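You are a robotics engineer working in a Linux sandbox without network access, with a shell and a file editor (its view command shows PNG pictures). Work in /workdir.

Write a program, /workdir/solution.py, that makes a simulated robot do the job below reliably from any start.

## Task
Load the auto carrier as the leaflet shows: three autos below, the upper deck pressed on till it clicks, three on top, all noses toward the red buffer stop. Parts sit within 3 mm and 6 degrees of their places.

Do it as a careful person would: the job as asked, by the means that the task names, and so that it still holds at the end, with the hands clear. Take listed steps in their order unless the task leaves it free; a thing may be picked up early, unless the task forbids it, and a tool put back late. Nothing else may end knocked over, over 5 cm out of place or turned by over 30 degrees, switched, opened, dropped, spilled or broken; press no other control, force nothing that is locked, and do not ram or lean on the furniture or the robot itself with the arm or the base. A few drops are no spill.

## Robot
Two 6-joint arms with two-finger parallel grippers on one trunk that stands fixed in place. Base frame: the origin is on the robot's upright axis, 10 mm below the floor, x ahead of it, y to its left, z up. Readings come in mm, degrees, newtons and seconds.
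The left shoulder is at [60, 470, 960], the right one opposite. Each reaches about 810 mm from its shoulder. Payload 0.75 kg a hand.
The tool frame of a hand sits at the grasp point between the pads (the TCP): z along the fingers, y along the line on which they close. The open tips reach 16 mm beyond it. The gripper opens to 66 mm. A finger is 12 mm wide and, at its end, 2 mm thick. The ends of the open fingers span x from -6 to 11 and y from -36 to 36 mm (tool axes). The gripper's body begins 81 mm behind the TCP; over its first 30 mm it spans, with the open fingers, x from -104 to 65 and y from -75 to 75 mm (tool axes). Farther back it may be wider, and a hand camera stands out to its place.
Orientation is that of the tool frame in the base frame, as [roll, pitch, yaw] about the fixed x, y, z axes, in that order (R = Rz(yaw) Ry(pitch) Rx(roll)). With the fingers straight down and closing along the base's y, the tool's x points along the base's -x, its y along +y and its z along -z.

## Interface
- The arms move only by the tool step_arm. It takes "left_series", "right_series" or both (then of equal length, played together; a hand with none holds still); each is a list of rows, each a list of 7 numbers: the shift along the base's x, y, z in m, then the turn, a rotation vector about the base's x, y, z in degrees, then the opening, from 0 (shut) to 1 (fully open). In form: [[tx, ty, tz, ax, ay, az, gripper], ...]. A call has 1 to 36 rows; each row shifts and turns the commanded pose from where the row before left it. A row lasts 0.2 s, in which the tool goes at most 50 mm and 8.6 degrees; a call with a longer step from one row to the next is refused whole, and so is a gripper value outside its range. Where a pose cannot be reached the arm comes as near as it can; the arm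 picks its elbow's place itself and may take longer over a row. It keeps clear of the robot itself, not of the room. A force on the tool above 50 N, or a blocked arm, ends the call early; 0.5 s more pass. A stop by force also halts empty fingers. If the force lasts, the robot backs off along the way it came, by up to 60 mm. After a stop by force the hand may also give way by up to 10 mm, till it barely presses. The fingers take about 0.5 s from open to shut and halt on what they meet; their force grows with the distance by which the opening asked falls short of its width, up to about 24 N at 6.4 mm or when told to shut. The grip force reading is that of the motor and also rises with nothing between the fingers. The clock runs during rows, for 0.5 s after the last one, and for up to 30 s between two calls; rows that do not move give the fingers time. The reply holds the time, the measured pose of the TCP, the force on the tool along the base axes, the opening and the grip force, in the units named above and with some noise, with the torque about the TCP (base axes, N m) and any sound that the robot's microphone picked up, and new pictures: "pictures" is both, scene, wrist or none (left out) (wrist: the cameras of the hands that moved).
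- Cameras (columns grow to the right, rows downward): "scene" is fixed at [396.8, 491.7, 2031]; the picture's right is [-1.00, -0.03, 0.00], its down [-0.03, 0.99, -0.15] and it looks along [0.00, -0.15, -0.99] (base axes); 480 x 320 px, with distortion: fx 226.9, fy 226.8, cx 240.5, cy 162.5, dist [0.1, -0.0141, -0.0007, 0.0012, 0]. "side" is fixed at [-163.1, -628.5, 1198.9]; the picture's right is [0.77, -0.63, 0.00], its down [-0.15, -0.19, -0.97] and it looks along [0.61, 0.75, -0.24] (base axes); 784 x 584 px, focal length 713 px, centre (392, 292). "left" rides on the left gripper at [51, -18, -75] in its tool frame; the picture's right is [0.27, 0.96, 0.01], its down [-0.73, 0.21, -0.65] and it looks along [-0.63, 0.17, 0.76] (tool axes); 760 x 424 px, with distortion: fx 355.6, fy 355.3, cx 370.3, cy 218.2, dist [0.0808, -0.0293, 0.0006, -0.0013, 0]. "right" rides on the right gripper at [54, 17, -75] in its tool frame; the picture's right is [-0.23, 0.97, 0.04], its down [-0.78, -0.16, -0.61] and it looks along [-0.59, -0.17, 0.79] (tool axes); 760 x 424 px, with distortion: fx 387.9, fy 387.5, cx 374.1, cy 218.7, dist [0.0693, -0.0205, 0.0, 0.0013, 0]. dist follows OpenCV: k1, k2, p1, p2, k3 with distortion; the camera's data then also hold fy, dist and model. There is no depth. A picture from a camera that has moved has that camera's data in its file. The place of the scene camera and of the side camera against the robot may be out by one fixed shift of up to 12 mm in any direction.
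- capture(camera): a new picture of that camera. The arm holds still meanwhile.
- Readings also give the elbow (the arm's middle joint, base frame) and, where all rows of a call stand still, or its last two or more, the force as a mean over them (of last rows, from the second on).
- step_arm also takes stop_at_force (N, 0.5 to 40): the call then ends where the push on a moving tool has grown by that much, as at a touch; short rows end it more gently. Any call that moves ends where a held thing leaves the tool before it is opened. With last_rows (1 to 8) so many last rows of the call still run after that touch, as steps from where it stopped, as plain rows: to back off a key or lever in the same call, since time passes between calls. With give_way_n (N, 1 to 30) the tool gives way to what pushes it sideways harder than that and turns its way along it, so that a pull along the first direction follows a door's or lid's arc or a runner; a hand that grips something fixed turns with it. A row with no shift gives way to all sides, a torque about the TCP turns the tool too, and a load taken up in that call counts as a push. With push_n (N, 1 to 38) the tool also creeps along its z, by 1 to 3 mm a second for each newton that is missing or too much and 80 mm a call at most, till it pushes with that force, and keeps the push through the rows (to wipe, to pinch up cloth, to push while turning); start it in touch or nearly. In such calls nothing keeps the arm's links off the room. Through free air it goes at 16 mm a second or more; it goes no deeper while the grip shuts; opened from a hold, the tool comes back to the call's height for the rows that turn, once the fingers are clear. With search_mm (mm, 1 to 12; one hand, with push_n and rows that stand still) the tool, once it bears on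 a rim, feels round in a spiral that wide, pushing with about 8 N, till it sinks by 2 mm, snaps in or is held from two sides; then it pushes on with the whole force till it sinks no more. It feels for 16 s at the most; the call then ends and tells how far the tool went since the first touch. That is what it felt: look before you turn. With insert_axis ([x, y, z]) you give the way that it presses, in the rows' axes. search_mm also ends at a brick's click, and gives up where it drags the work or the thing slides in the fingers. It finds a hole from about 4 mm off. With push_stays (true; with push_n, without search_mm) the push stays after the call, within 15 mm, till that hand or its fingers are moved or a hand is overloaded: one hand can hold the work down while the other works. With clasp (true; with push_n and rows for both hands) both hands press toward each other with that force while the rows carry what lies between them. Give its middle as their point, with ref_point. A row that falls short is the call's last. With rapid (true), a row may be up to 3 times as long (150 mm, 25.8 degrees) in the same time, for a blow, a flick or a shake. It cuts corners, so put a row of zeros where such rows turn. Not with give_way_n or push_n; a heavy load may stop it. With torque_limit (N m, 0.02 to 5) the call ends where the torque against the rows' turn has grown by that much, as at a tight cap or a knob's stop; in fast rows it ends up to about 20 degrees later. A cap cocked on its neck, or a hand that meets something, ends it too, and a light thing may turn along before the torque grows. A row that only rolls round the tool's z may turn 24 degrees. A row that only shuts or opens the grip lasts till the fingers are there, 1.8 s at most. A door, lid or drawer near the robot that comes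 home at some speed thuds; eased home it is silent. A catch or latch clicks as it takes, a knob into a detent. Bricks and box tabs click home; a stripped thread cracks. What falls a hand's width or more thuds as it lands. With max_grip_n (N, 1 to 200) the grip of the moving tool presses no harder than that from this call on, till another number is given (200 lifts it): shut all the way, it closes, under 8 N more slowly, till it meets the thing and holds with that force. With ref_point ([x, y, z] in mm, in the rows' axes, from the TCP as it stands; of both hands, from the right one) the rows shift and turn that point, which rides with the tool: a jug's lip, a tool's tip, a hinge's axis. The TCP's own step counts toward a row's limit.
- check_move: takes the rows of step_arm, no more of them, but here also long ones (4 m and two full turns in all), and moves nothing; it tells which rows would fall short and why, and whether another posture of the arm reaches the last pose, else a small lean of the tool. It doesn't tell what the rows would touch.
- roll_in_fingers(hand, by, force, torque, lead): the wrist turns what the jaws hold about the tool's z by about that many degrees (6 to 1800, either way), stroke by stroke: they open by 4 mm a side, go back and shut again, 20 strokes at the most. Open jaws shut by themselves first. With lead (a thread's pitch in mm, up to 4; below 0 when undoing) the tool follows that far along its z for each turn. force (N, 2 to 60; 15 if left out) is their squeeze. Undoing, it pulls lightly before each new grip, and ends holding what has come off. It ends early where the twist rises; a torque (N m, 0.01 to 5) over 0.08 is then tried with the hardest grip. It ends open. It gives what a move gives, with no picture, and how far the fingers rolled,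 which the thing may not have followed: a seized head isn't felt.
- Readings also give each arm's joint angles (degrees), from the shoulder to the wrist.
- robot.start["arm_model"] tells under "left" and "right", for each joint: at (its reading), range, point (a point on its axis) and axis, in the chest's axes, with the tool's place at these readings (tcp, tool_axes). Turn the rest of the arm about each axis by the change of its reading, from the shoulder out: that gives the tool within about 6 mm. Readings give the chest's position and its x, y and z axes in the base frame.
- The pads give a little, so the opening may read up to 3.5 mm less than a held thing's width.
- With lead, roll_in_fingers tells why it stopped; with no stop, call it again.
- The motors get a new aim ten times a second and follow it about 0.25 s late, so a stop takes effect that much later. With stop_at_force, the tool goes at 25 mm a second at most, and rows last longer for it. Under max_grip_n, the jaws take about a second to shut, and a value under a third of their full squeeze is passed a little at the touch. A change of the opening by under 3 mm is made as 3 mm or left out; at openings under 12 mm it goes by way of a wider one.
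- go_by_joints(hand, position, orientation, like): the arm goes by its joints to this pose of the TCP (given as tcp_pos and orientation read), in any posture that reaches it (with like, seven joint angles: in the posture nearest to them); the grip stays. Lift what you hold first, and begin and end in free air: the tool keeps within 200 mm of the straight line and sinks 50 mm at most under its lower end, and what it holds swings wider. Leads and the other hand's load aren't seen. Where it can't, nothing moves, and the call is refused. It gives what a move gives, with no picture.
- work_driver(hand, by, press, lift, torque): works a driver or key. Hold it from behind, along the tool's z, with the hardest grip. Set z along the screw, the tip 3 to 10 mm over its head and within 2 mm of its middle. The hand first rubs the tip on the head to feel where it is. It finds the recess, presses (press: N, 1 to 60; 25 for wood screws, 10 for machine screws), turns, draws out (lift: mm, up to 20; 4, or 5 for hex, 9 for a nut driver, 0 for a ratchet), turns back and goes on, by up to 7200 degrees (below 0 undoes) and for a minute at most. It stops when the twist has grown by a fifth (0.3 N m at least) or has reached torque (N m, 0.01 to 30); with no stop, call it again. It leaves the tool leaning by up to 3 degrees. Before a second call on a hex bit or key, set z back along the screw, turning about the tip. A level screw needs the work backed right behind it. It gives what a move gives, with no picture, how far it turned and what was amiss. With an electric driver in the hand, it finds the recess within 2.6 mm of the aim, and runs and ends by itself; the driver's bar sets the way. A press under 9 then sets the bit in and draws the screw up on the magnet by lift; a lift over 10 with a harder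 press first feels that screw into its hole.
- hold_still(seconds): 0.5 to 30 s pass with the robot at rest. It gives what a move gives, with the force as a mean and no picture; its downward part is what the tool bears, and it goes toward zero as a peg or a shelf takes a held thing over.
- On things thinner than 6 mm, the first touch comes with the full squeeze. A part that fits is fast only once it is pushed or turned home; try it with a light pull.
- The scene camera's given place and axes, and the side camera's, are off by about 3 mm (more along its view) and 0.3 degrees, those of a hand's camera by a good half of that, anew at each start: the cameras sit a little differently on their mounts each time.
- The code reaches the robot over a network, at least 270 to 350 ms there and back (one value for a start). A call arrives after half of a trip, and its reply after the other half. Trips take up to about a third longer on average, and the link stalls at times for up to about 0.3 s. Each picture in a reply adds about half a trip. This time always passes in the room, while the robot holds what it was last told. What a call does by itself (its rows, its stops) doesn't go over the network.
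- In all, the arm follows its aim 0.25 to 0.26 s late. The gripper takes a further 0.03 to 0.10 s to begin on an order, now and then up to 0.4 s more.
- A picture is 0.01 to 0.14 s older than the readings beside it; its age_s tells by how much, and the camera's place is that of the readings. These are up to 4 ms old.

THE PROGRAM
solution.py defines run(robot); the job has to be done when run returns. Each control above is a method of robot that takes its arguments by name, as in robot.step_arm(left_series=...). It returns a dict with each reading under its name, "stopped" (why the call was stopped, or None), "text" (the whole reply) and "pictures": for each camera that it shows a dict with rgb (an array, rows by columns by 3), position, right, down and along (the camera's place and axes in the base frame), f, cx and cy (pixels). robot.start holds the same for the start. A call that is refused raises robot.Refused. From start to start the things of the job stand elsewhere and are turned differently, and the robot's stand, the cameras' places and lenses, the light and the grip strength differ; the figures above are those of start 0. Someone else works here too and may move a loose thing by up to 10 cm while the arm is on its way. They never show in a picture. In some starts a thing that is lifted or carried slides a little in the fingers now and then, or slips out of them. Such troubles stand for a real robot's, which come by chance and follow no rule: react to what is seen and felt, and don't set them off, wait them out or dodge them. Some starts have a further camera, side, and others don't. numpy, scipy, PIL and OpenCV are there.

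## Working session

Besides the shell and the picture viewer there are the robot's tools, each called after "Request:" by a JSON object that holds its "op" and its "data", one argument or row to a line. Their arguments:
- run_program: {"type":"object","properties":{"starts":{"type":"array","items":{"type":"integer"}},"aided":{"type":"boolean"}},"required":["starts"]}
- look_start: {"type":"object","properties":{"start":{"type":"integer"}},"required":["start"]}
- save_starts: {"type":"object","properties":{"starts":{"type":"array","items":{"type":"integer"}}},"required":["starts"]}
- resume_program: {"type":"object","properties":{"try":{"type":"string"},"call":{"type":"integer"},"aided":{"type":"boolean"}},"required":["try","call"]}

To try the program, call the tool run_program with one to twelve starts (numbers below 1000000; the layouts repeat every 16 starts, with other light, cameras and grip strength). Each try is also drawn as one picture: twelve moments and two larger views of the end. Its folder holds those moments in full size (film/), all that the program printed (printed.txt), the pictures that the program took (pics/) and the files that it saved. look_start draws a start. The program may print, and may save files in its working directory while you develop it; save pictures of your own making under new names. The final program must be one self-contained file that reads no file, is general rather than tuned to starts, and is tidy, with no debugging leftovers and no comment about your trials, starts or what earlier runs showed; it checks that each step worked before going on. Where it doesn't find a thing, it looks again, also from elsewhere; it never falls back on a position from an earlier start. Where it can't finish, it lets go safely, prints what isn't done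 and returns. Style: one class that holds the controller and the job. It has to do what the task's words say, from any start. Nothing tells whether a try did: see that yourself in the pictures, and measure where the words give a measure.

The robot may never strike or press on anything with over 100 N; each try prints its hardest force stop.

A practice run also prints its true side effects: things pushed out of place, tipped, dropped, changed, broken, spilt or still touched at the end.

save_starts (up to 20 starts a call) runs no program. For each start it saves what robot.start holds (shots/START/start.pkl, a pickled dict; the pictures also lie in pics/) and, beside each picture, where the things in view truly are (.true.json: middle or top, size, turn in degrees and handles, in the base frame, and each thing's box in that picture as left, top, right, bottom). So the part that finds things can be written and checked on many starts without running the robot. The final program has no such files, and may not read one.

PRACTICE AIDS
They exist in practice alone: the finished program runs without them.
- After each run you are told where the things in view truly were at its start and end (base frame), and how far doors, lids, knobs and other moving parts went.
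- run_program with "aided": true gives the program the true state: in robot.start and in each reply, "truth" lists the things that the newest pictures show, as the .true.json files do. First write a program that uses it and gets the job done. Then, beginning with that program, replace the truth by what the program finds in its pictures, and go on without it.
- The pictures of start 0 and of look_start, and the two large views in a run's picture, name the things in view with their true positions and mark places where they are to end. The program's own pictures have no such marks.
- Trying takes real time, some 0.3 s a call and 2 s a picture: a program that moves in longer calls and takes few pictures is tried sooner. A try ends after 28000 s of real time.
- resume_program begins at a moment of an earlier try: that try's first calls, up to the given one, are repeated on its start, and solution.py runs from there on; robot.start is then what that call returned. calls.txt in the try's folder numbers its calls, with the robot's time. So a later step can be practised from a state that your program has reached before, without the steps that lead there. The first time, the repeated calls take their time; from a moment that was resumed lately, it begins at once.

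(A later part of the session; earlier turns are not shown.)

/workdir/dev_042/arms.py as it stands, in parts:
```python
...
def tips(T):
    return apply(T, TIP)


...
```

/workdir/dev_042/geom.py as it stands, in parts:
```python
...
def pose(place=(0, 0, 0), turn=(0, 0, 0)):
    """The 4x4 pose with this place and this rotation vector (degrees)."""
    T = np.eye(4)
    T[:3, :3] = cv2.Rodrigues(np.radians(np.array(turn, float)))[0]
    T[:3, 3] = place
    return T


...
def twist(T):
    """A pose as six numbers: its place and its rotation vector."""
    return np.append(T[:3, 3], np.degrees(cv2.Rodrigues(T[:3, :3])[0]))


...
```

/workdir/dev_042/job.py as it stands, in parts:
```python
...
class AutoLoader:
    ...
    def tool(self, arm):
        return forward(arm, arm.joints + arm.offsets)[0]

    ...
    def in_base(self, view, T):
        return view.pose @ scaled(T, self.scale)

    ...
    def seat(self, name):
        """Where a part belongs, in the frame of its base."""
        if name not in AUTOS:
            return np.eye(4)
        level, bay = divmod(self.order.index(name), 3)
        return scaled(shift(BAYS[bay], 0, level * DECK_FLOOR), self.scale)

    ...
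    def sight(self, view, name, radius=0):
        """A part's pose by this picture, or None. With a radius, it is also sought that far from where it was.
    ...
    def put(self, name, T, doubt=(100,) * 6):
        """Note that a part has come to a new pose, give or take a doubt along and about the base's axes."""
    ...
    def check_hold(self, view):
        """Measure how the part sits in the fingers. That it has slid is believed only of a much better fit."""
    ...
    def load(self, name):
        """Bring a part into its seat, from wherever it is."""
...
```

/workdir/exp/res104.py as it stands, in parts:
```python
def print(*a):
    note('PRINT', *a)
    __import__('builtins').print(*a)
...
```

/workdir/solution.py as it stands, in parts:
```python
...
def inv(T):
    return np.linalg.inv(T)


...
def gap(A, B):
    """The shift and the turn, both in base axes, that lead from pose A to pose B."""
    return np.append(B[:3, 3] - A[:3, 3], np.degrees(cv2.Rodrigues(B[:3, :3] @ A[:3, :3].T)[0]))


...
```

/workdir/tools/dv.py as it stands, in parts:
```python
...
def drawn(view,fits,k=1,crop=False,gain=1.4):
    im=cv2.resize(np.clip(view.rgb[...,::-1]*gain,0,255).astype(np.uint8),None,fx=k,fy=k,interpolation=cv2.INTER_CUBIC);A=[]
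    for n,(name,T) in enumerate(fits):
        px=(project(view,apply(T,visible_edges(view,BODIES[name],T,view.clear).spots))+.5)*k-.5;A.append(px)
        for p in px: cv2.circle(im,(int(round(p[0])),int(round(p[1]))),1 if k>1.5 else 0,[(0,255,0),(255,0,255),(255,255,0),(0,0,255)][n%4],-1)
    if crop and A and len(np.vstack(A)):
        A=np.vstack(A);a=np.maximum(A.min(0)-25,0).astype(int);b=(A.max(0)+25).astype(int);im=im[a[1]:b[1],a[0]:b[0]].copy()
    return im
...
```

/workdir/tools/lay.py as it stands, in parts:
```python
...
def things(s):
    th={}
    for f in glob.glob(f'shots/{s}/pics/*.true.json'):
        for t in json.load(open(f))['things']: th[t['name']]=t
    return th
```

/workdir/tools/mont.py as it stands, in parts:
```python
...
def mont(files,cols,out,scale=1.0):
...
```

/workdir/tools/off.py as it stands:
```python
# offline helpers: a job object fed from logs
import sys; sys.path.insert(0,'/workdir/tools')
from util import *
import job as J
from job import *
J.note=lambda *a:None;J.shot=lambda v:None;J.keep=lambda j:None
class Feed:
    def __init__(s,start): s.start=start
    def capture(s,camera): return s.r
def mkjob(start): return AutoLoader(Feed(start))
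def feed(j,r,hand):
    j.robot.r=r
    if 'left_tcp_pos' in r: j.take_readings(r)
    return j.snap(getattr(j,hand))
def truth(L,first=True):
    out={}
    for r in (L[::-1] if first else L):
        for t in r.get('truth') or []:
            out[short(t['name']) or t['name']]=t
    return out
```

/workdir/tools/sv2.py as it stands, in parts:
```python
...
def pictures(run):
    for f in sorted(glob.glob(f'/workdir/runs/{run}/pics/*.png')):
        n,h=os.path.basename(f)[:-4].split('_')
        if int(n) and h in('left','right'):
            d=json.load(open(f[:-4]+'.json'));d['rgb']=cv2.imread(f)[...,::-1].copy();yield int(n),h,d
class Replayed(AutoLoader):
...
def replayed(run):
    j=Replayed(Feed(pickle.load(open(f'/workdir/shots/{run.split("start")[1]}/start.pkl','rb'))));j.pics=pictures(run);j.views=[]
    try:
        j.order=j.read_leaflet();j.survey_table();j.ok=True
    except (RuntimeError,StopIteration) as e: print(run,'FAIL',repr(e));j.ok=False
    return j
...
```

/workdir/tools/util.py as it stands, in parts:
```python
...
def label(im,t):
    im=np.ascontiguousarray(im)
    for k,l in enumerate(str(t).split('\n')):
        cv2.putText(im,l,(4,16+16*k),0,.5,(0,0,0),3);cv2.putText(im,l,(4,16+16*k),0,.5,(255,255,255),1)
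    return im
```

View /workdir/view/a.png

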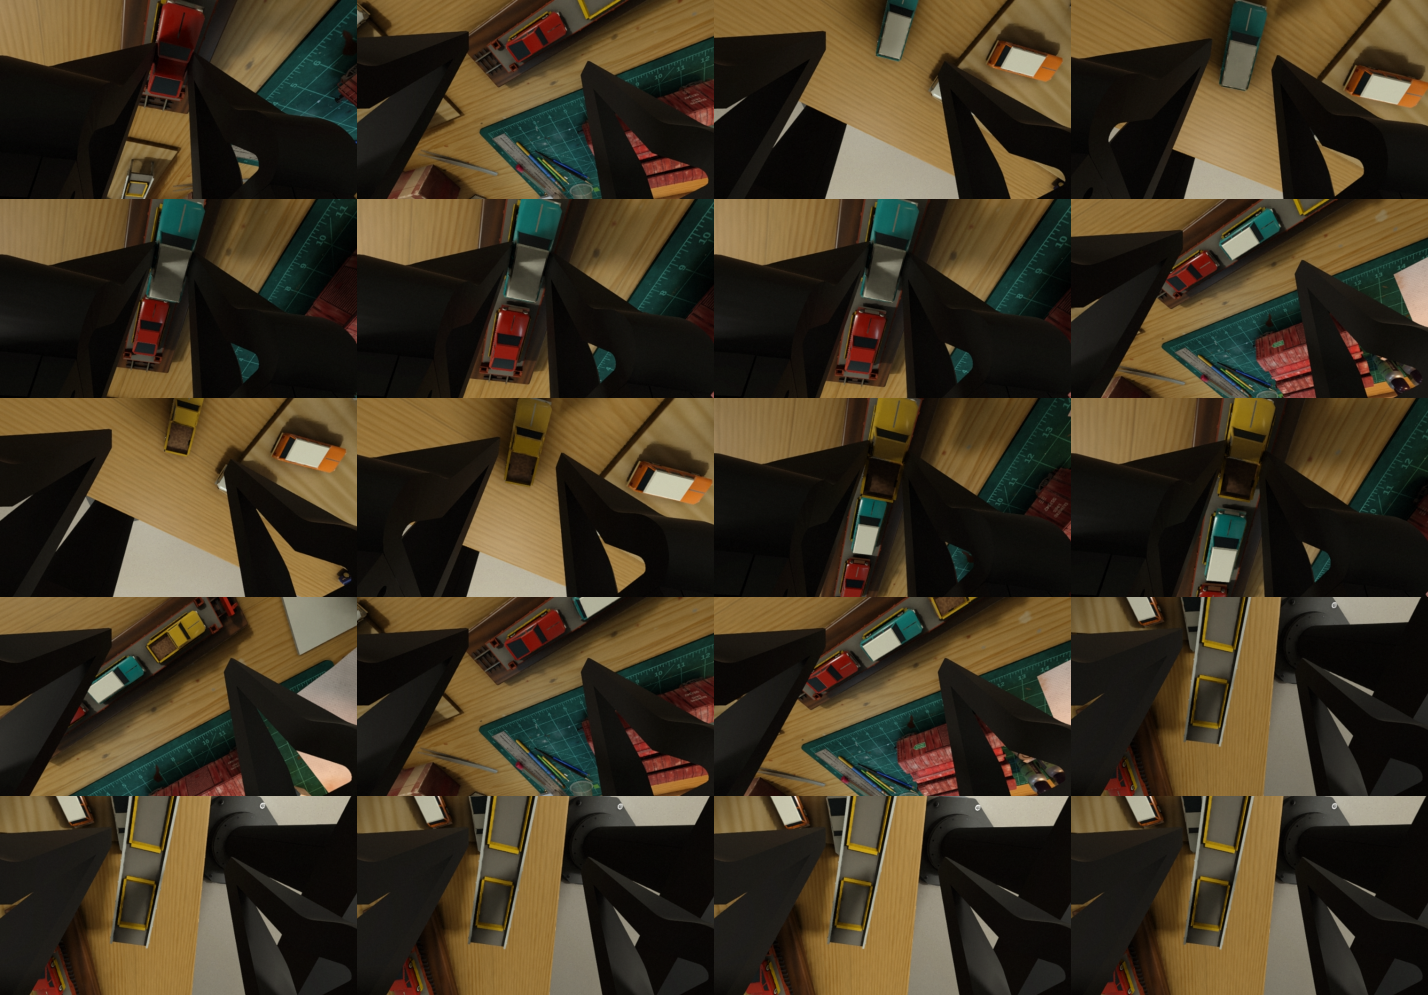

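```bash
cd /workdir && sed -n '150,224p' runs/042_start153/calls.txt | cut -c1-50 | tr '\n' ';'; echo; ls runs/042_start153/pics/*.png | sed 's#.*/##' | tr '\n' ' '; echo; cat tools/sv2.py; cat tools/tap.py
```

```text
150 371.2 s step_arm;151 371.6 s capture;152 374.1 s step_arm;153 374.5 s capture;154 376.9 s step_arm;155 377.2 s capture;156 381.2 s step_arm;157 385.2 s step_arm;158 385.6 s capture;159 387.5 s step_arm;160 387.8 s capture;161 389.5 s step_arm;162 390.7 s step_arm;163 393.4 s step_arm;164 396.8 s step_arm;165 397.1 s capture;166 398.6 s step_arm;167 404.4 s step_arm;168 404.7 s capture;169 415.9 s step_arm;170 416.2 s capture;171 417.7 s step_arm;172 420.2 s step_arm;173 420.6 s capture;174 429.6 s capture;175 432.3 s step_arm;176 432.6 s capture;177 444.3 s step_arm;178 444.7 s capture;179 446.1 s step_arm;180 448.8 s step_arm;181 449.1 s capture;182 460.8 s step_arm;183 461.1 s capture;184 462.5 s step_arm;185 465.1 s step_arm;186 465.4 s capture;187 476.9 s step_arm;188 477.2 s capture;189 478.7 s step_arm;190 481.2 s step_arm;191 481.5 s capture;192 491.0 s capture;193 493.9 s step_arm;194 494.2 s capture;195 502.9 s capture;196 505.8 s step_arm;197 506.1 s capture;198 514.6 s capture;199 517.5 s step_arm;200 517.9 s capture;201 527.3 s step_arm;202 527.6 s capture;203 529.3 s step_arm;204 530.5 s step_arm;205 533.2 s step_arm;206 534.4 s step_arm;207 536.0 s step_arm;208 538.0 s step_arm;209 543.0 s step_arm;210 550.5 s step_arm;211 550.8 s capture;212 554.0 s step_arm;213 555.2 s step_arm;214 555.6 s capture;215 557.0 s step_arm;216 558.2 s step_arm;217 559.5 s step_arm;218 560.7 s step_arm;219 561.9 s step_arm;220 562.3 s capture;221 563.9 s step_arm;222 565.4 s step_arm;223 567.2 s step_arm;224 570.7 s step_arm;
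000_left.png 000_right.png 000_scene.png 000_side.png 003_left.png 006_left.png 010_left.png 013_left.png 015_left.png 020_left.png 024_right.png 027_right.png 031_right.png 034_right.png 037_right.png 041_right.png 045_right.png 048_right.png 050_right.png 056_right.png 068_left.png 071_left.png 080_left.png 084_left.png 087_left.png 092_left.png 096_right.png 099_right.png 101_right.png 106_right.png 119_left.png 121_left.png 128_left.png 131_left.png 133_left.png 139_left.png 143_right.png 145_right.png 147_right.png 153_right.png 164_left.png 166_left.png 172_left.png 175_left.png 180_left.png 182_left.png 184_left.png 188_right.png 190_right.png 195_right.png 199_left.png 201_right.png 204_left.png 205_right.png 208_left.png 210_right.png 213_left.png 216_right.png 219_left.png 221_right.png 224_left.png 225_right.png 228_left.png 229_right.png 231_left.png 232_right.png 235_left.png 237_left.png 247_left.png 250_left.png 256_left.png 
# sv2.py RUN : replay the survey of an unaided try from its saved pictures (needs shots/N/start.pkl)
import sys; sys.path.insert(0,'/workdir/tools')
from off import *
def pictures(run):
    for f in sorted(glob.glob(f'/workdir/runs/{run}/pics/*.png')):
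        n,h=os.path.basename(f)[:-4].split('_')
        if int(n) and h in('left','right'):
            d=json.load(open(f[:-4]+'.json'));d['rgb']=cv2.imread(f)[...,::-1].copy();yield int(n),h,d
class Replayed(AutoLoader):
    def drive(s,*a,**k): pass
    def look(s,arm,points,away,taken):
        taken.append(s.snap(arm));return taken[-1]
    def snap(s,arm):
        n,h,d=next(p for p in s.pics if p[1]==arm.hand);J.note('PIC',n,h)
        s.robot.r={'pictures':{h:d}};q=posture(arm,camera_pose(d)@inv(arm.mount))
        if q is not None: arm.joints=q
        v=super().snap(arm);v.n=n;s.views.append(v);return v
def replayed(run):
    j=Replayed(Feed(pickle.load(open(f'/workdir/shots/{run.split("start")[1]}/start.pkl','rb'))));j.pics=pictures(run);j.views=[]
    try:
        j.order=j.read_leaflet();j.survey_table();j.ok=True
    except (RuntimeError,StopIteration) as e: print(run,'FAIL',repr(e));j.ok=False
    return j
if __name__=='__main__':
    J.note=print;j=replayed(sys.argv[1]);del j.pics;pickle.dump(j.__dict__,open('/tmp/sv2.pkl','wb'))
# ---- BEGIN
import pickle, time, traceback
NOTES = []
TAP = Record(calls=[], views=None, shots={}, states={})
def keep(j):
    lens = [vars(a).pop('lens') for a in j.arms]
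    TAP.states[len(TAP.calls)] = pickle.dumps({k: v for k, v in vars(j).items() if k not in ('robot', 'rough', 'fits')})
    j.left.lens, j.right.lens = lens
np.set_printoptions(suppress=True, precision=2, linewidth=220)
def note(*a):
    NOTES.append('%d ' % len(TAP.calls) + ' '.join('%.2f' % x if isinstance(x, (float, np.floating)) else str(x) for x in a))
def shot(view):
    view.call = len(TAP.calls)
    TAP.shots[view.call] = (view.pose, view.fits)
    if TAP.views is not None: TAP.views.append(view)
def packed(reply):
    out = dict(reply); out['pictures'] = {}
    for k, v in (reply.get('pictures') or {}).items():
        j = cv2.imencode('.jpg', np.asarray(v['rgb'])[..., ::-1], [cv2.IMWRITE_JPEG_QUALITY, 96, cv2.IMWRITE_JPEG_SAMPLING_FACTOR, cv2.IMWRITE_JPEG_SAMPLING_FACTOR_444])[1]
        out['pictures'][k] = dict(v, rgb=j)
    return out
def unpacked(reply):
    return dict(reply, pictures={k: dict(v, rgb=np.ascontiguousarray(cv2.imdecode(v['rgb'], 1)[..., ::-1])) for k, v in reply['pictures'].items()})
class Tap:
    def __init__(s, robot):
        s.r = robot; s.Refused = robot.Refused; TAP.calls.clear(); NOTES.clear()
        s.first = packed(robot.start); s.start = unpacked(s.first)
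    def __getattr__(s, name):
        def call(**kw):
            rep = packed(getattr(s.r, name)(**kw)); rep['call'] = (name, kw); TAP.calls.append(rep)
            return unpacked(rep)
        return call
def tapped(robot, main):
    t = Tap(robot); t0 = time.time(); c0 = time.process_time()
    try: main(t)
    except Exception: print(traceback.format_exc()[-90:]); note(traceback.format_exc())
    finally:
        pickle.dump([t.first] + TAP.calls, open('log.pkl', 'wb')); pickle.dump((TAP.shots, TAP.states), open('dbg.pkl', 'wb')); open('notes.txt', 'w').write('\n'.join(NOTES) + '\n')
        print('calls', len(TAP.calls), 'pics', sum(bool(c['pictures']) for c in TAP.calls), 'real %.0f cpu %.0f' % (time.time() - t0, time.process_time() - c0))
```

Request:
{"op": "save_starts", "data": {
  "starts": [153]
}}

```text
shots/153: start.pkl, pics/000_scene.true.json, pics/000_right.true.json, pics/000_left.true.json, pics/000_side.true.json
```

```bash
cd /workdir && sed -n 55,112p dev/geom.py; sed -n 1,127p dev/arms.py
```

```text
    T[:3, 3] *= factor
    return T


def slid(T, eye, height):
    """The pose T, shifted along the line of sight from an eye to this height."""
    ray = eye - T[:3, 3]
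    return shift(*ray * (height - T[2, 3]) / ray[2]) @ T


def in_line(A, B):
    """Whether two poses in a camera's frame lie well apart on one line of sight."""
    return norm(gap(A, scaled(B, A[2, 3] / B[2, 3]))[:3]) < 5 and abs(A[2, 3] - B[2, 3]) > 7


def lever(reach):
    """The 6x6 matrix that carries a small shift and turn over to a point this far away."""
    x, y, z = np.radians(reach)
    A = np.eye(6)
    A[:3, 3:] = [[0, z, -y], [-z, 0, x], [y, -x, 0]]
    return A


def axes(T):
    """The 6x6 matrix that turns a shift and turn from a pose's own axes into the outer ones."""
    A = np.zeros((6, 6))
    A[:3, :3] = A[3:, 3:] = T[:3, :3]
    return A


def heading(T):
    return np.degrees(np.arctan2(T[1, 0], T[0, 0]))


def facing(T, like):
    """The pose T, turned end for end if that brings its heading nearer to another's."""
    return T if T[:3, 0] @ like[:3, 0] > 0 else T @ turn(z=180)


def tilt(T):
    return np.degrees(np.arccos(np.clip(T[2, 2], -1, 1)))


def side_of(T):
    """The quarter turn by which a pose is most nearly rolled over about its length."""
    return 90 * round(np.degrees(np.arctan2(T[2, 1], T[2, 2])) / 90)


def around(place, radius):
    """A level grid of points around a place."""
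    return place + radius / 2 * np.array([(x, y, 0) for x, y in product(range(-2, 3), repeat=2)])


def amended(record, **changes):
    return Record(**vars(record) | changes)


def norm(v):
from leaflet import *
# ---- BEGIN
# ------------------------------------------------------------------ arms

JOINTS = [0, 1, 3, 4, 5, 6]
OPEN = 66.0
TIP = np.array([3.0, 0.0, 16.1])
WRIST = 200.0
REACH = 588.0
FINGER = [[(8.0, 0.0, 16.1), (-2.0, 0.0, 16.1), (8.0, 1.8, 16.1), (-2.0, 1.8, 16.1)],
          [(14.9, 2.4, -8.9), (-10.6, 2.4, -8.9), (13.0, 12.9, -8.9), (-8.8, 12.9, -8.9)],
          [(24, 5, -42), (-22, 5, -42), (19, 36, -46), (-19, 36, -46)],
          [(15, 1, -100), (-15, 1, -100), (19, 44, -100), (-19, 44, -100)]]
GRIPPER = [across((25, 60, -81), (-25, 60, -81), (40, 70, -130), (-40, 70, -130), (45, 45, -240), (-45, 45, -240)),
           across((66, 42, -61), (70, 42, -90), (25, 42, -70), (45, 42, -130)),
           across((-106, 24, -102), (-60, 24, -93), (-106, 24, -140), (-30, 24, -140))]


def fingers(opening):
    """Both fingers in the tool's frame, piece by piece from the tips on."""
    return Record(solids=[np.array([(x, side * (opening / 2 + y), z) for x, y, z in near + far])
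                          for near, far in zip(FINGER, FINGER[1:]) for side in (1, -1)])


@cache
def bulk(name, size):
    """The room that a part of this scale takes up, or a hand with this opening."""
    if name == "hand":
        blocks = GRIPPER + fingers(size).solids
    elif name == "carrier":
        blocks = size * np.array([slab(0, 0, 150, 35, -33, -19), slab(0, 0, 135, 18.3, -19, 3.8)])
    else:
        x, y, z = size * np.abs(BODIES[name].spots).max(0)
        blocks = [slab(0, 0, x, y, 0, z)]
    return shape([("tyre", block) for block in blocks])


def distance(one, A, other, B):
    """About how far apart two bodies are at these poses; below zero where they overlap."""
    def outside(points, body):
        return np.maximum.reduceat(points @ body.planes[:, :3].T + body.planes[:, 3], body.first, axis=1).min()

    T = inv(B) @ A
    return min(outside(apply(T, one.spots[::3]), other), outside(apply(inv(T), other.spots[::3]), one))


def tips(T):
    return apply(T, TIP)


def hand_pose(place, yaw=0.0, lean=0.0):
    """The tool's pose with its fingertips here. Leaning turns the camera toward straight down."""
    return pose(place, (0, 0, yaw)) @ turn(y=180 + lean) @ shift(*-TIP)


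def read_pose(reply, hand):
    T = shift(*reply[hand + "_tcp_pos"])
    T[:3, :3] = Rotation.from_euler("xyz", reply[hand + "_orientation"], degrees=True).as_matrix()
    return T


def frame(place, directions):
    """The pose with this place and, nearly, these three axes."""
    return pose(place, Rotation.from_matrix(np.transpose(directions)).as_rotvec(degrees=True))


def camera_pose(picture):
    return frame(picture["position"], [picture["right"], picture["down"], picture["along"]])


def new_arm(hand, start):
    """An arm's geometry and state.

    offsets and mount_errors tell how the true joints and the true camera differ from their
    readings. play holds what lies between a command and the readings that it leads to: a fixed
    shift, a fixed turn, each joint's sag and each joint's dead band.
    """
    model = start["arm_model"][hand]
    chest = frame(start["chest position"], start["chest axes"])
    points = apply(chest, model["point"])[JOINTS]
    directions = np.array(model["axis"])[JOINTS] @ chest[:3, :3].T
    directions /= norm(directions)[:, None]
    screws = np.zeros((6, 4, 4))
    screws[:, :3, :3] = np.cross(np.eye(3), directions[:, None])
    screws[:, :3, 3] = np.cross(points, directions)
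    home = np.array(model["at"])[JOINTS]
    tool = read_pose(start, hand)
    mount = inv(tool) @ camera_pose(start["pictures"][hand])
    return Record(hand=hand, points=points, directions=directions, screws=screws, home=home,
                  limits=np.array(model["range"])[JOINTS], tool=chest @ frame(model["tcp"], model["tool_axes"]),
                  mount=mount, true_mount=mount, mount_errors=[], offsets=np.zeros(6), joints=home, command=tool,
                  play=np.array([0, 0, 8, 0, 0, 0, 0, 1.1, 0.2, 0, 0.2, 0, 0.3, 0.7, 0.4, 0.15, 0.06, 0.38]),
                  play_doubt=np.diag(np.square([2, 2, 5, 1, 1, 1, 0.1, 0.15, 0.7, 0.2, 0.3, 0.2,
                                                0.06, 0.14, 0.08, 0.03, 0.01, 0.08])),
                  opening=OPEN, width=start[hand + "_gripper_width"], held=None, hold=None, job=None,
                  parked=False, lens=develop(start["pictures"][hand]))


def forward(arm, joints):
    """The tool's pose at these joint angles, and its shift and turn for a degree of each joint."""
    angles = np.radians(joints - arm.home)[:, None, None]
    chain = np.eye(4) + np.sin(angles) * arm.screws + (1 - np.cos(angles)) * arm.screws @ arm.screws
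    for i in range(1, 6):
        chain[i] = chain[i - 1] @ chain[i]
    T = chain[5] @ arm.tool
    directions = np.einsum("nij,nj->ni", chain[:, :3, :3], arm.directions)
    points = np.einsum("nij,nj->ni", chain[:, :3, :3], arm.points) + chain[:, :3, 3]
    return T, np.hstack([np.radians(np.cross(directions, T[:3, 3] - points)), directions]).T


def backward(arm, T, joints):
    """The joint angles, near the given ones, that bring the tool nearest to a pose."""
    for _ in range(25):
        now, J = forward(arm, joints)
        step = np.linalg.solve(J.T @ J + 1e-3 * np.eye(6), J.T @ gap(now, T))
        size = np.abs(step).max()
        joints = joints + step * 20 / max(size, 20)
        if size < 0.02:
            break
    return joints


def stretch(arm, T):
    """How far the wrist is from the shoulder."""
    return norm(apply(T, (0, 0, -WRIST)) - arm.points[1])
```

```bash
cd /workdir && cat > exp/r153.py <<'EOF'
import sys; sys.path.insert(0,'/workdir/tools')
from sv2 import *
from dv import drawn
run='042_start153'
j=replayed(run);print('scale',j.scale,'table',j.table,j.left.offsets,j.right.offsets)
P={n:(h,d) for n,h,d in pictures(run)}
def snap(n,width):
    h,d=P[n];arm=getattr(j,h);arm.width=width;j.pics=iter([(n,h,d)]);return j.snap(arm)
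J.note=print
ims=[]
for n in j.order[:3]: j.put(n,j.things['carrier'].pose@j.seat(n))
for n,w in((188,66),(190,46)):
    v=snap(n,w);j.sight(v,'deck',70);ims.append(label(drawn(v,v.fits),str(n)))
print('deck',twist(j.things['deck'].pose))
v=snap(195,33);print('right tool',twist(j.tool(j.right)),tips(j.tool(j.right)));ims.append(label(drawn(v,v.fits),'195'))
v=snap(201,33);print('right tool',twist(j.tool(j.right)),tips(j.tool(j.right)));ims.append(label(drawn(v,v.fits),'201'))
for n in (199,204,235,237):
    v=snap(n,66 if n<237 else 46);print(n,'left tool',twist(j.tool(j.left)),tips(j.tool(j.left)));ims.append(label(drawn(v,v.fits),str(n)))
mont(ims,2,'view/a.png')
del j.pics;pickle.dump(j.__dict__,open('/tmp/r153.pkl','wb'))
EOF
python3 exp/r153.py
```

```text
scale 0.9660018665738257 table 790.0398962187664 [-1.51  0.22  0.17  4.36 -3.04  0.04] [ 1.07 -0.25  1.13 -3.21 -0.3  -4.48]
PIC 188 right
  see deck 3 0.83 0.78 287 [ 2.06  0.78 -0.09 -0.04 -0.09 -0.09] 
PIC 190 right
  see deck 3 0.86 0.65 280 [ 1.    0.59 -0.2   0.16 -0.15 -0.09] 
deck [565.28 -92.9  792.25  -0.16   0.06 -74.8 ]
PIC 195 right
right tool [ 396.69  -91.09  860.16 -121.38 -127.26  -28.94] [399.68 -84.12 845.65]
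PIC 201 right
right tool [ 397.76  -91.02  861.52 -121.83 -126.85  -29.17] [400.82 -84.04 847.03]
PIC 199 left
199 left tool [ 400.67   26.42  906.61  115.37 -116.97   19.63] [400.4   18.13 892.49]
PIC 204 left
204 left tool [ 402.13   24.5   906.3   115.91 -116.32   19.49] [401.88  16.2  892.19]
PIC 235 left
235 left tool [ 399.75    8.31  894.59  106.82 -106.79   33.81] [399.65  -3.49 883.23]
PIC 237 left
237 left tool [ 415.01   12.64  869.97  107.39 -106.64   33.62] [414.97   0.9  858.54]
```

View /workdir/view/a.png

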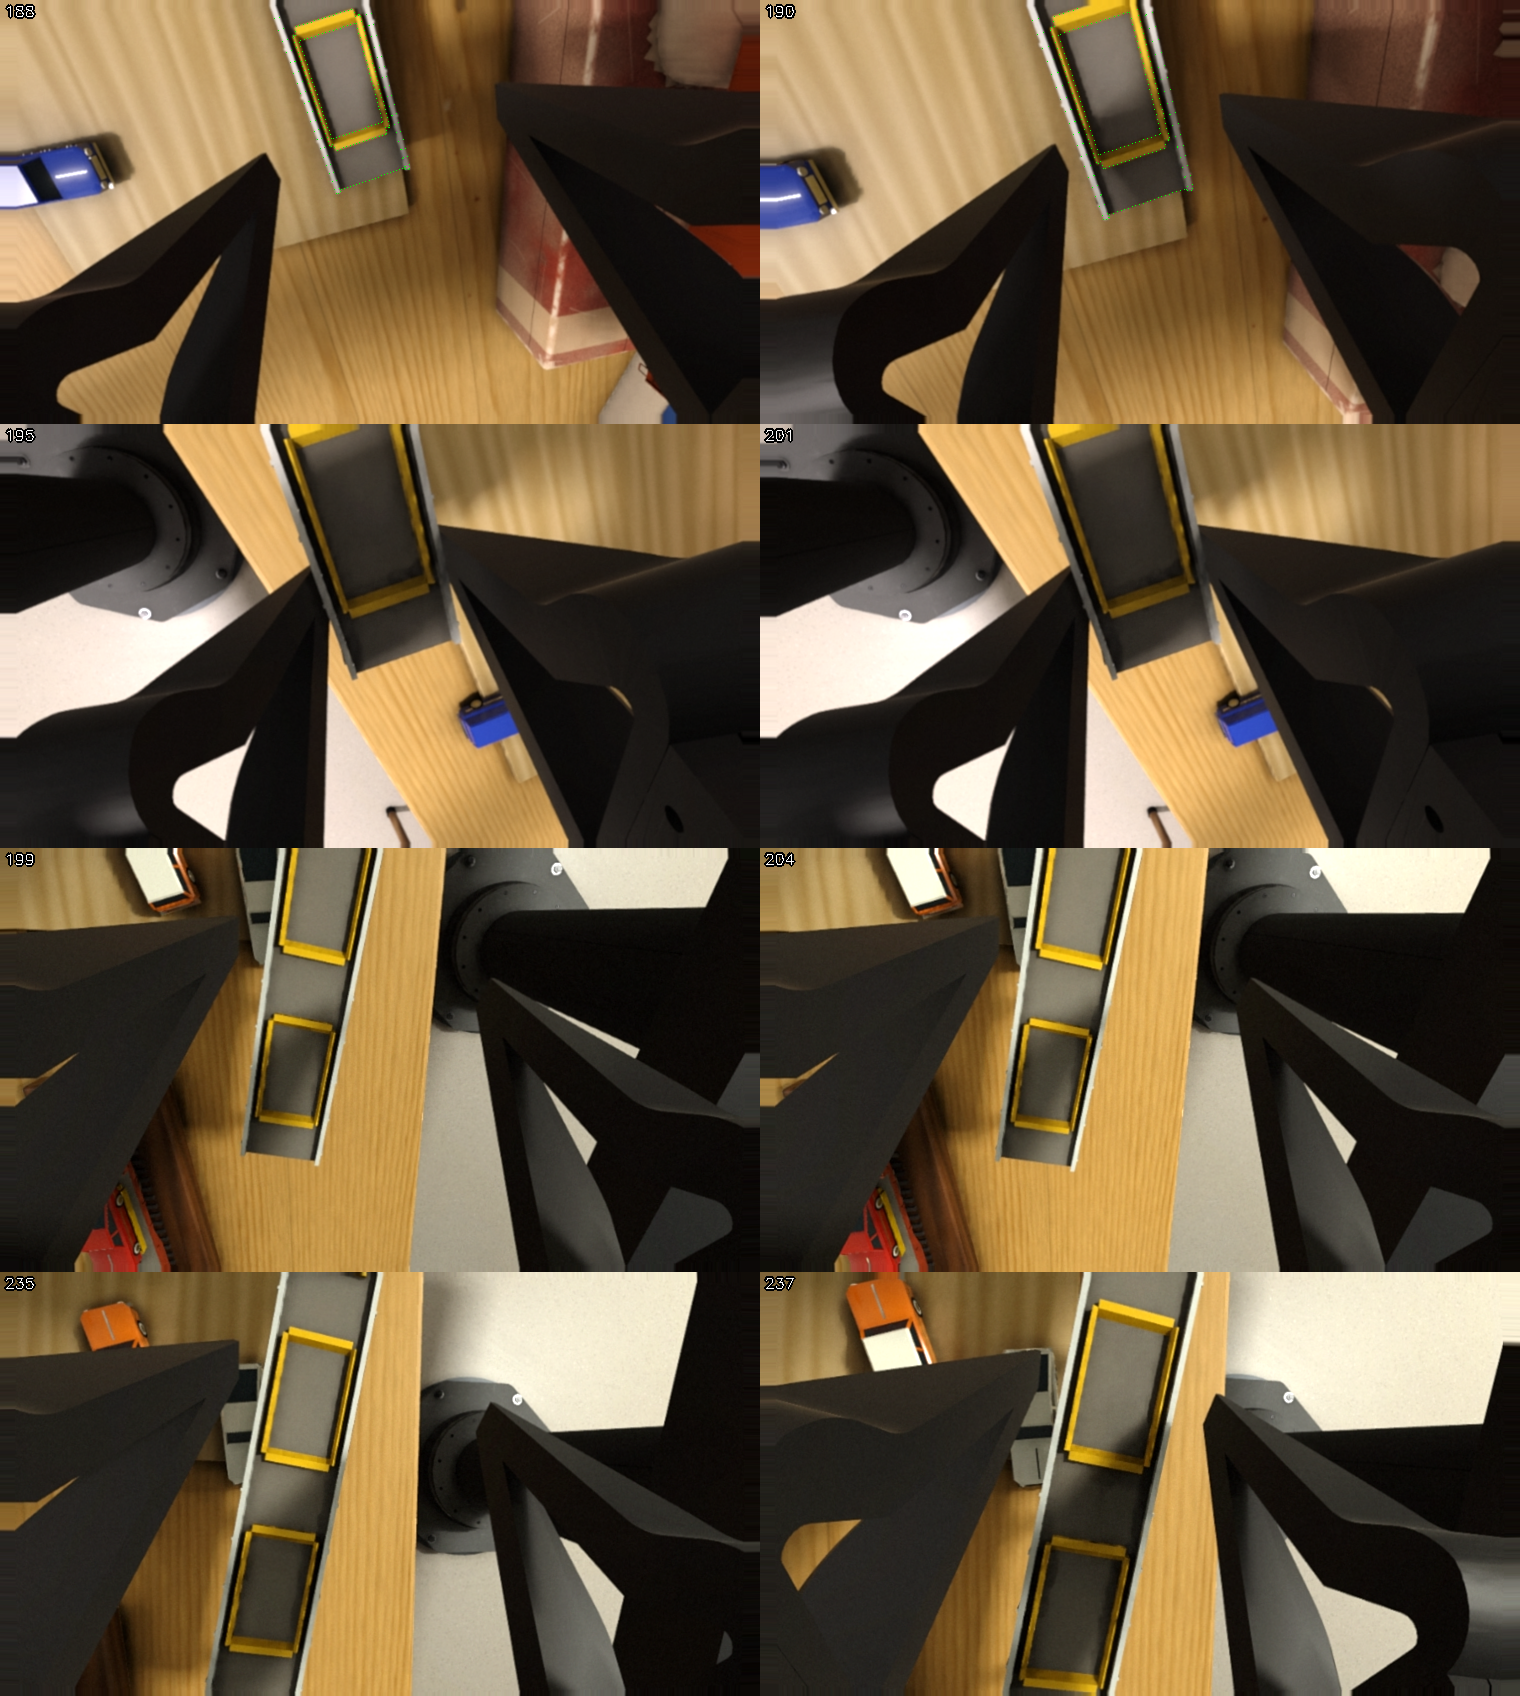

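```bash
cd /workdir && cat > exp/r153b.py <<'EOF'
import sys,copy; sys.path.insert(0,'/workdir/tools')
from sv2 import *
run='042_start153'
P={n:(h,d) for n,h,d in pictures(run)}
def fresh():
    j=Replayed.__new__(Replayed);j.__dict__.update(pickle.load(open('/tmp/r153.pkl','rb')));return j
def snap(j,n,width):
    h,d=P[n];arm=getattr(j,h);arm.width=width;j.pics=iter([(n,h,d)]);return j.snap(arm)
for a,b in ((195,199),(201,204),(205,208),(232,235)):
    j=fresh();J.note=lambda *a:None
    v=snap(j,a,33);R=j.right;R.held='deck'
    R.hold=inv(j.tool(R))@pose(tips(j.tool(R))+(0,84,-15*j.scale),(0,0,-90))
    j.check_hold(v);J.note=print;j.check_hold(v)
    print('held at',twist(j.things['deck'].pose));T0=j.things['deck'].pose.copy()
    v=snap(j,b,66);M=j.match;allf=[]
    j.match=lambda *a:(allf.append(M(*a)),allf[-1])[1]
    T=j.sight(v,'deck',150)
    print('->',None if T is None else gap(T0,T))
    for f in sorted(allf,key=lambda f:-f.merit)[:3]: print('    %.2f %.2f %d shown %.2f'%(f.share,f.paint,f.count,f.shown),gap(T0,j.in_base(v,f.pose)))
EOF
python3 exp/r153b.py; for d in runs/0{19,20,23,39}_*; do awk '/pick right deck/{r=1} r&&/pick left deck/{p=1} p&&/see deck/{print FILENAME, $0; exit}' $d/notes.txt; done | cut -c6-120
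```

```text
  hold 1 0.80 0.80 212 [-0.03 -0.19  0.13 -0.4   0.07  0.02]
held at [396.99  -1.35 831.14  -0.54  -0.41 -89.22]
PIC 199 left
  see deck 1 0.18 0.24 109 [-4.6  -0.1   0.59  0.48  0.22 -0.88] 
-> None
    0.91 0.71 532 shown 0.54 [19.17  3.07 -4.93  1.22  0.05 -0.94]
    0.91 0.71 531 shown 0.54 [19.18  3.07 -4.93  1.22  0.03 -0.94]
    0.91 0.71 531 shown 0.54 [19.17  3.06 -4.91  1.21  0.05 -0.94]
  hold 1 0.80 0.77 214 [-0.02 -0.15  0.09 -0.28  0.04  0.03]
held at [398.66  -1.29 832.47  -0.59  -0.42 -89.6 ]
PIC 204 left
  see deck 1 0.20 0.24 122 [-4.39  1.42 -0.21 -0.37  0.29 -0.44] 
-> None
    0.90 0.70 531 shown 0.54 [19.45  2.53 -4.29  1.22  0.21 -0.48]
    0.90 0.70 531 shown 0.54 [19.45  2.52 -4.27  1.21  0.23 -0.48]
    0.90 0.70 530 shown 0.54 [19.44  2.52 -4.26  1.21  0.24 -0.48]
  hold 1 0.79 0.79 210 [-0.02 -0.17  0.1  -0.35  0.04  0.03]
held at [399.25  -2.55 832.15  -0.62  -0.28 -89.57]
PIC 208 left
  see deck 2 0.53 0.45 347 [19.33 26.07 -4.53  1.16 -0.11 -0.54] 
-> None
    0.90 0.70 533 shown 0.54 [19.23  3.94 -4.31  1.11  0.   -0.55]
    0.89 0.70 533 shown 0.54 [19.22  3.93 -4.29  1.1   0.02 -0.55]
    0.89 0.70 533 shown 0.54 [19.22  3.93 -4.29  1.1   0.03 -0.55]
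  hold 1 0.79 0.79 212 [-0.01 -0.17  0.06 -0.36  0.01  0.02]
held at [395.75  -4.82 826.27  -1.14  -0.61 -89.46]
PIC 235 left
  see deck 13 0.91 0.69 616 [19.83  3.71 -3.55  0.91 -0.08 -0.48] 
-> [19.79  3.76 -3.56  0.91 -0.08 -0.47]
    0.91 0.69 616 shown 0.66 [19.79  3.76 -3.56  0.91 -0.08 -0.47]
    0.91 0.69 616 shown 0.66 [19.79  3.76 -3.56  0.91 -0.07 -0.47]
    0.91 0.69 616 shown 0.66 [19.79  3.77 -3.57  0.92 -0.08 -0.47]
019_start44/notes.txt 146   see deck 3 0.86 0.78 498 [-0.29 -0.46  0.05  0.17  1.47 -0.2 ] 
019_start45/notes.txt 142   see deck 3 0.88 0.74 426 [-0.7  -2.71  0.77 -0.07  1.58 -1.05] 
019_start46/notes.txt 153   see deck 3 0.85 0.69 517 [-1.4   0.86 -0.21  0.24  1.94  0.53] 
019_start47/notes.txt 142   see deck 3 0.83 0.75 405 [-0.64  0.71  0.31  0.22  1.4  -0.07] 
019_start48/notes.txt 142   see deck 3 0.78 0.62 446 [-0.42 -2.8  -1.99 -1.28  0.99 -0.  ] 
019_start50/notes.txt 170   see deck 3 0.80 0.66 499 [-2.    0.66  3.07  0.1   2.6   0.05] 
019_start51/notes.txt 167   see deck 62 0.84 0.78 497 [-13.43   0.89   4.33   2.81   3.01  -0.1 ] 
019_start53/notes.txt 117   see deck 3 0.77 0.66 413 [-0.64  0.2   0.88  0.45  0.89  0.46] 
019_start54/notes.txt 142   see deck 22 0.83 0.61 418 [15.02  3.22 -2.03  0.36  0.58  0.51] 
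019_start56/notes.txt 195   see deck 3 0.83 0.77 469 [ 0.52  2.7   0.33 -0.76  2.54 -0.43] 
020_start53/notes.txt 125   see deck 3 0.77 0.64 326 [ 0.18  1.53  0.22  0.63 -1.09  0.47] 
020_start55/notes.txt 134   see deck 3 0.83 0.75 503 [-1.1   1.05  0.13 -0.41  1.66 -0.  ] 
020_start57/notes.txt 161   see deck 22 0.86 0.60 432 [17.21  2.43 -1.42  0.84 -1.87  0.22] 
020_start58/notes.txt 161   see deck 3 0.87 0.77 506 [-0.67  1.75 -1.29 -0.62  1.52 -0.21] 
020_start60/notes.txt 134   see deck 3 0.79 0.77 465 [-0.09  0.31  0.25  0.52  0.97 -0.21] 
020_start61/notes.txt 151   see deck 3 0.83 0.76 420 [ 1.96 -2.85  1.09 -0.66  0.77 -0.86] 
020_start62/notes.txt 152   see deck 3 0.86 0.79 490 [-0.62  0.89  0.22 -0.23  1.48  0.18] 
020_start63/notes.txt 148   see deck 3 0.85 0.74 439 [-1.46  0.61 -0.06  0.42  2.01  0.06] 
020_start64/notes.txt 125   see deck 3 0.87 0.64 452 [-1.24 -1.19  0.51 -0.28  1.74  0.18] 
020_start66/notes.txt 166   see deck 3 0.80 0.73 428 [-1.76  1.32  2.63  0.14  1.8  -0.36] 
023_start67/notes.txt 150   see deck 3 0.86 0.64 596 [ 0.07  0.58  0.2  -0.15  0.8  -0.17] 
023_start69/notes.txt 121   see deck 3 0.86 0.70 588 [-0.45 -0.23 -1.43  0.33  0.29 -0.08] 
023_start70/notes.txt 148   see deck 3 0.88 0.65 646 [-0.13  0.27 -1.05 -0.15  0.35  0.07] 
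023_start71/notes.txt 162   see deck 3 0.86 0.66 698 [ 0.33 -0.19 -1.68 -0.63 -0.35 -0.16] 
023_start72/notes.txt 158   see deck 65 0.86 0.67 580 [11.98  2.71 -3.95 -0.19 -0.27 -0.26] 
023_start73/notes.txt 153   see deck 28 0.94 0.69 635 [15.74  0.65 -4.21  0.17 -0.29  0.23] 
023_start74/notes.txt 174   see deck 3 0.85 0.69 587 [-1.1   1.68 -1.86 -0.19  0.62 -0.05] 
023_start76/notes.txt 125   see deck 3 0.94 0.76 617 [ 0.    0.74 -0.19  0.28 -0.15 -0.23] 
023_start77/notes.txt 140   see deck 3 0.89 0.74 628 [-0.28  0.28 -1.61  0.19  0.38 -0.58] 
023_start78/notes.txt 146   see deck 3 0.94 0.77 552 [-0.71  0.46 -1.84  0.35  0.14 -0.22] 
039_start126/notes.txt 150   see deck 1 0.95 0.77 666 [-1.17 -0.86  0.35  0.32  0.04  0.13] 
039_start127/notes.txt 141   see deck 1 0.88 0.69 548 [-0.13  0.33  0.83  0.81  0.21  0.14] 
039_start128/notes.txt 135   see deck 1 0.92 0.77 649 [-0.93  0.19  0.3   0.3   0.52  0.12] 
039_start130/notes.txt 156   see deck 1 0.93 0.71 629 [-0.21  1.21 -0.38  0.64  0.44 -0.37] 
039_start131/notes.txt 136   see deck 11 0.91 0.78 661 [-13.1    1.58   0.68   0.18   2.58   0.1 ] 
039_start133/notes.txt 125   see deck 1 0.90 0.77 699 [ 0.69  0.36 -0.71  0.3   0.11  0.18] 
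039_start134/notes.txt 165   see deck 1 0.90 0.78 601 [-1.61 -0.2  -1.5   0.16 -0.07  0.26] 
039_start135/notes.txt 150   see deck 1 0.89 0.76 572 [-0.94  0.87 -0.38 -0.36  0.    0.1 ] 
039_start136/notes.txt 173   see deck 1 0.90 0.76 600 [ 3.6   2.38 -1.02 -0.23  0.24 -0.5 ] 
039_start137/notes.txt 161   see deck 11 0.90 0.73 537 [14.05  1.69 -3.29  0.3  -0.85  0.39] 
```

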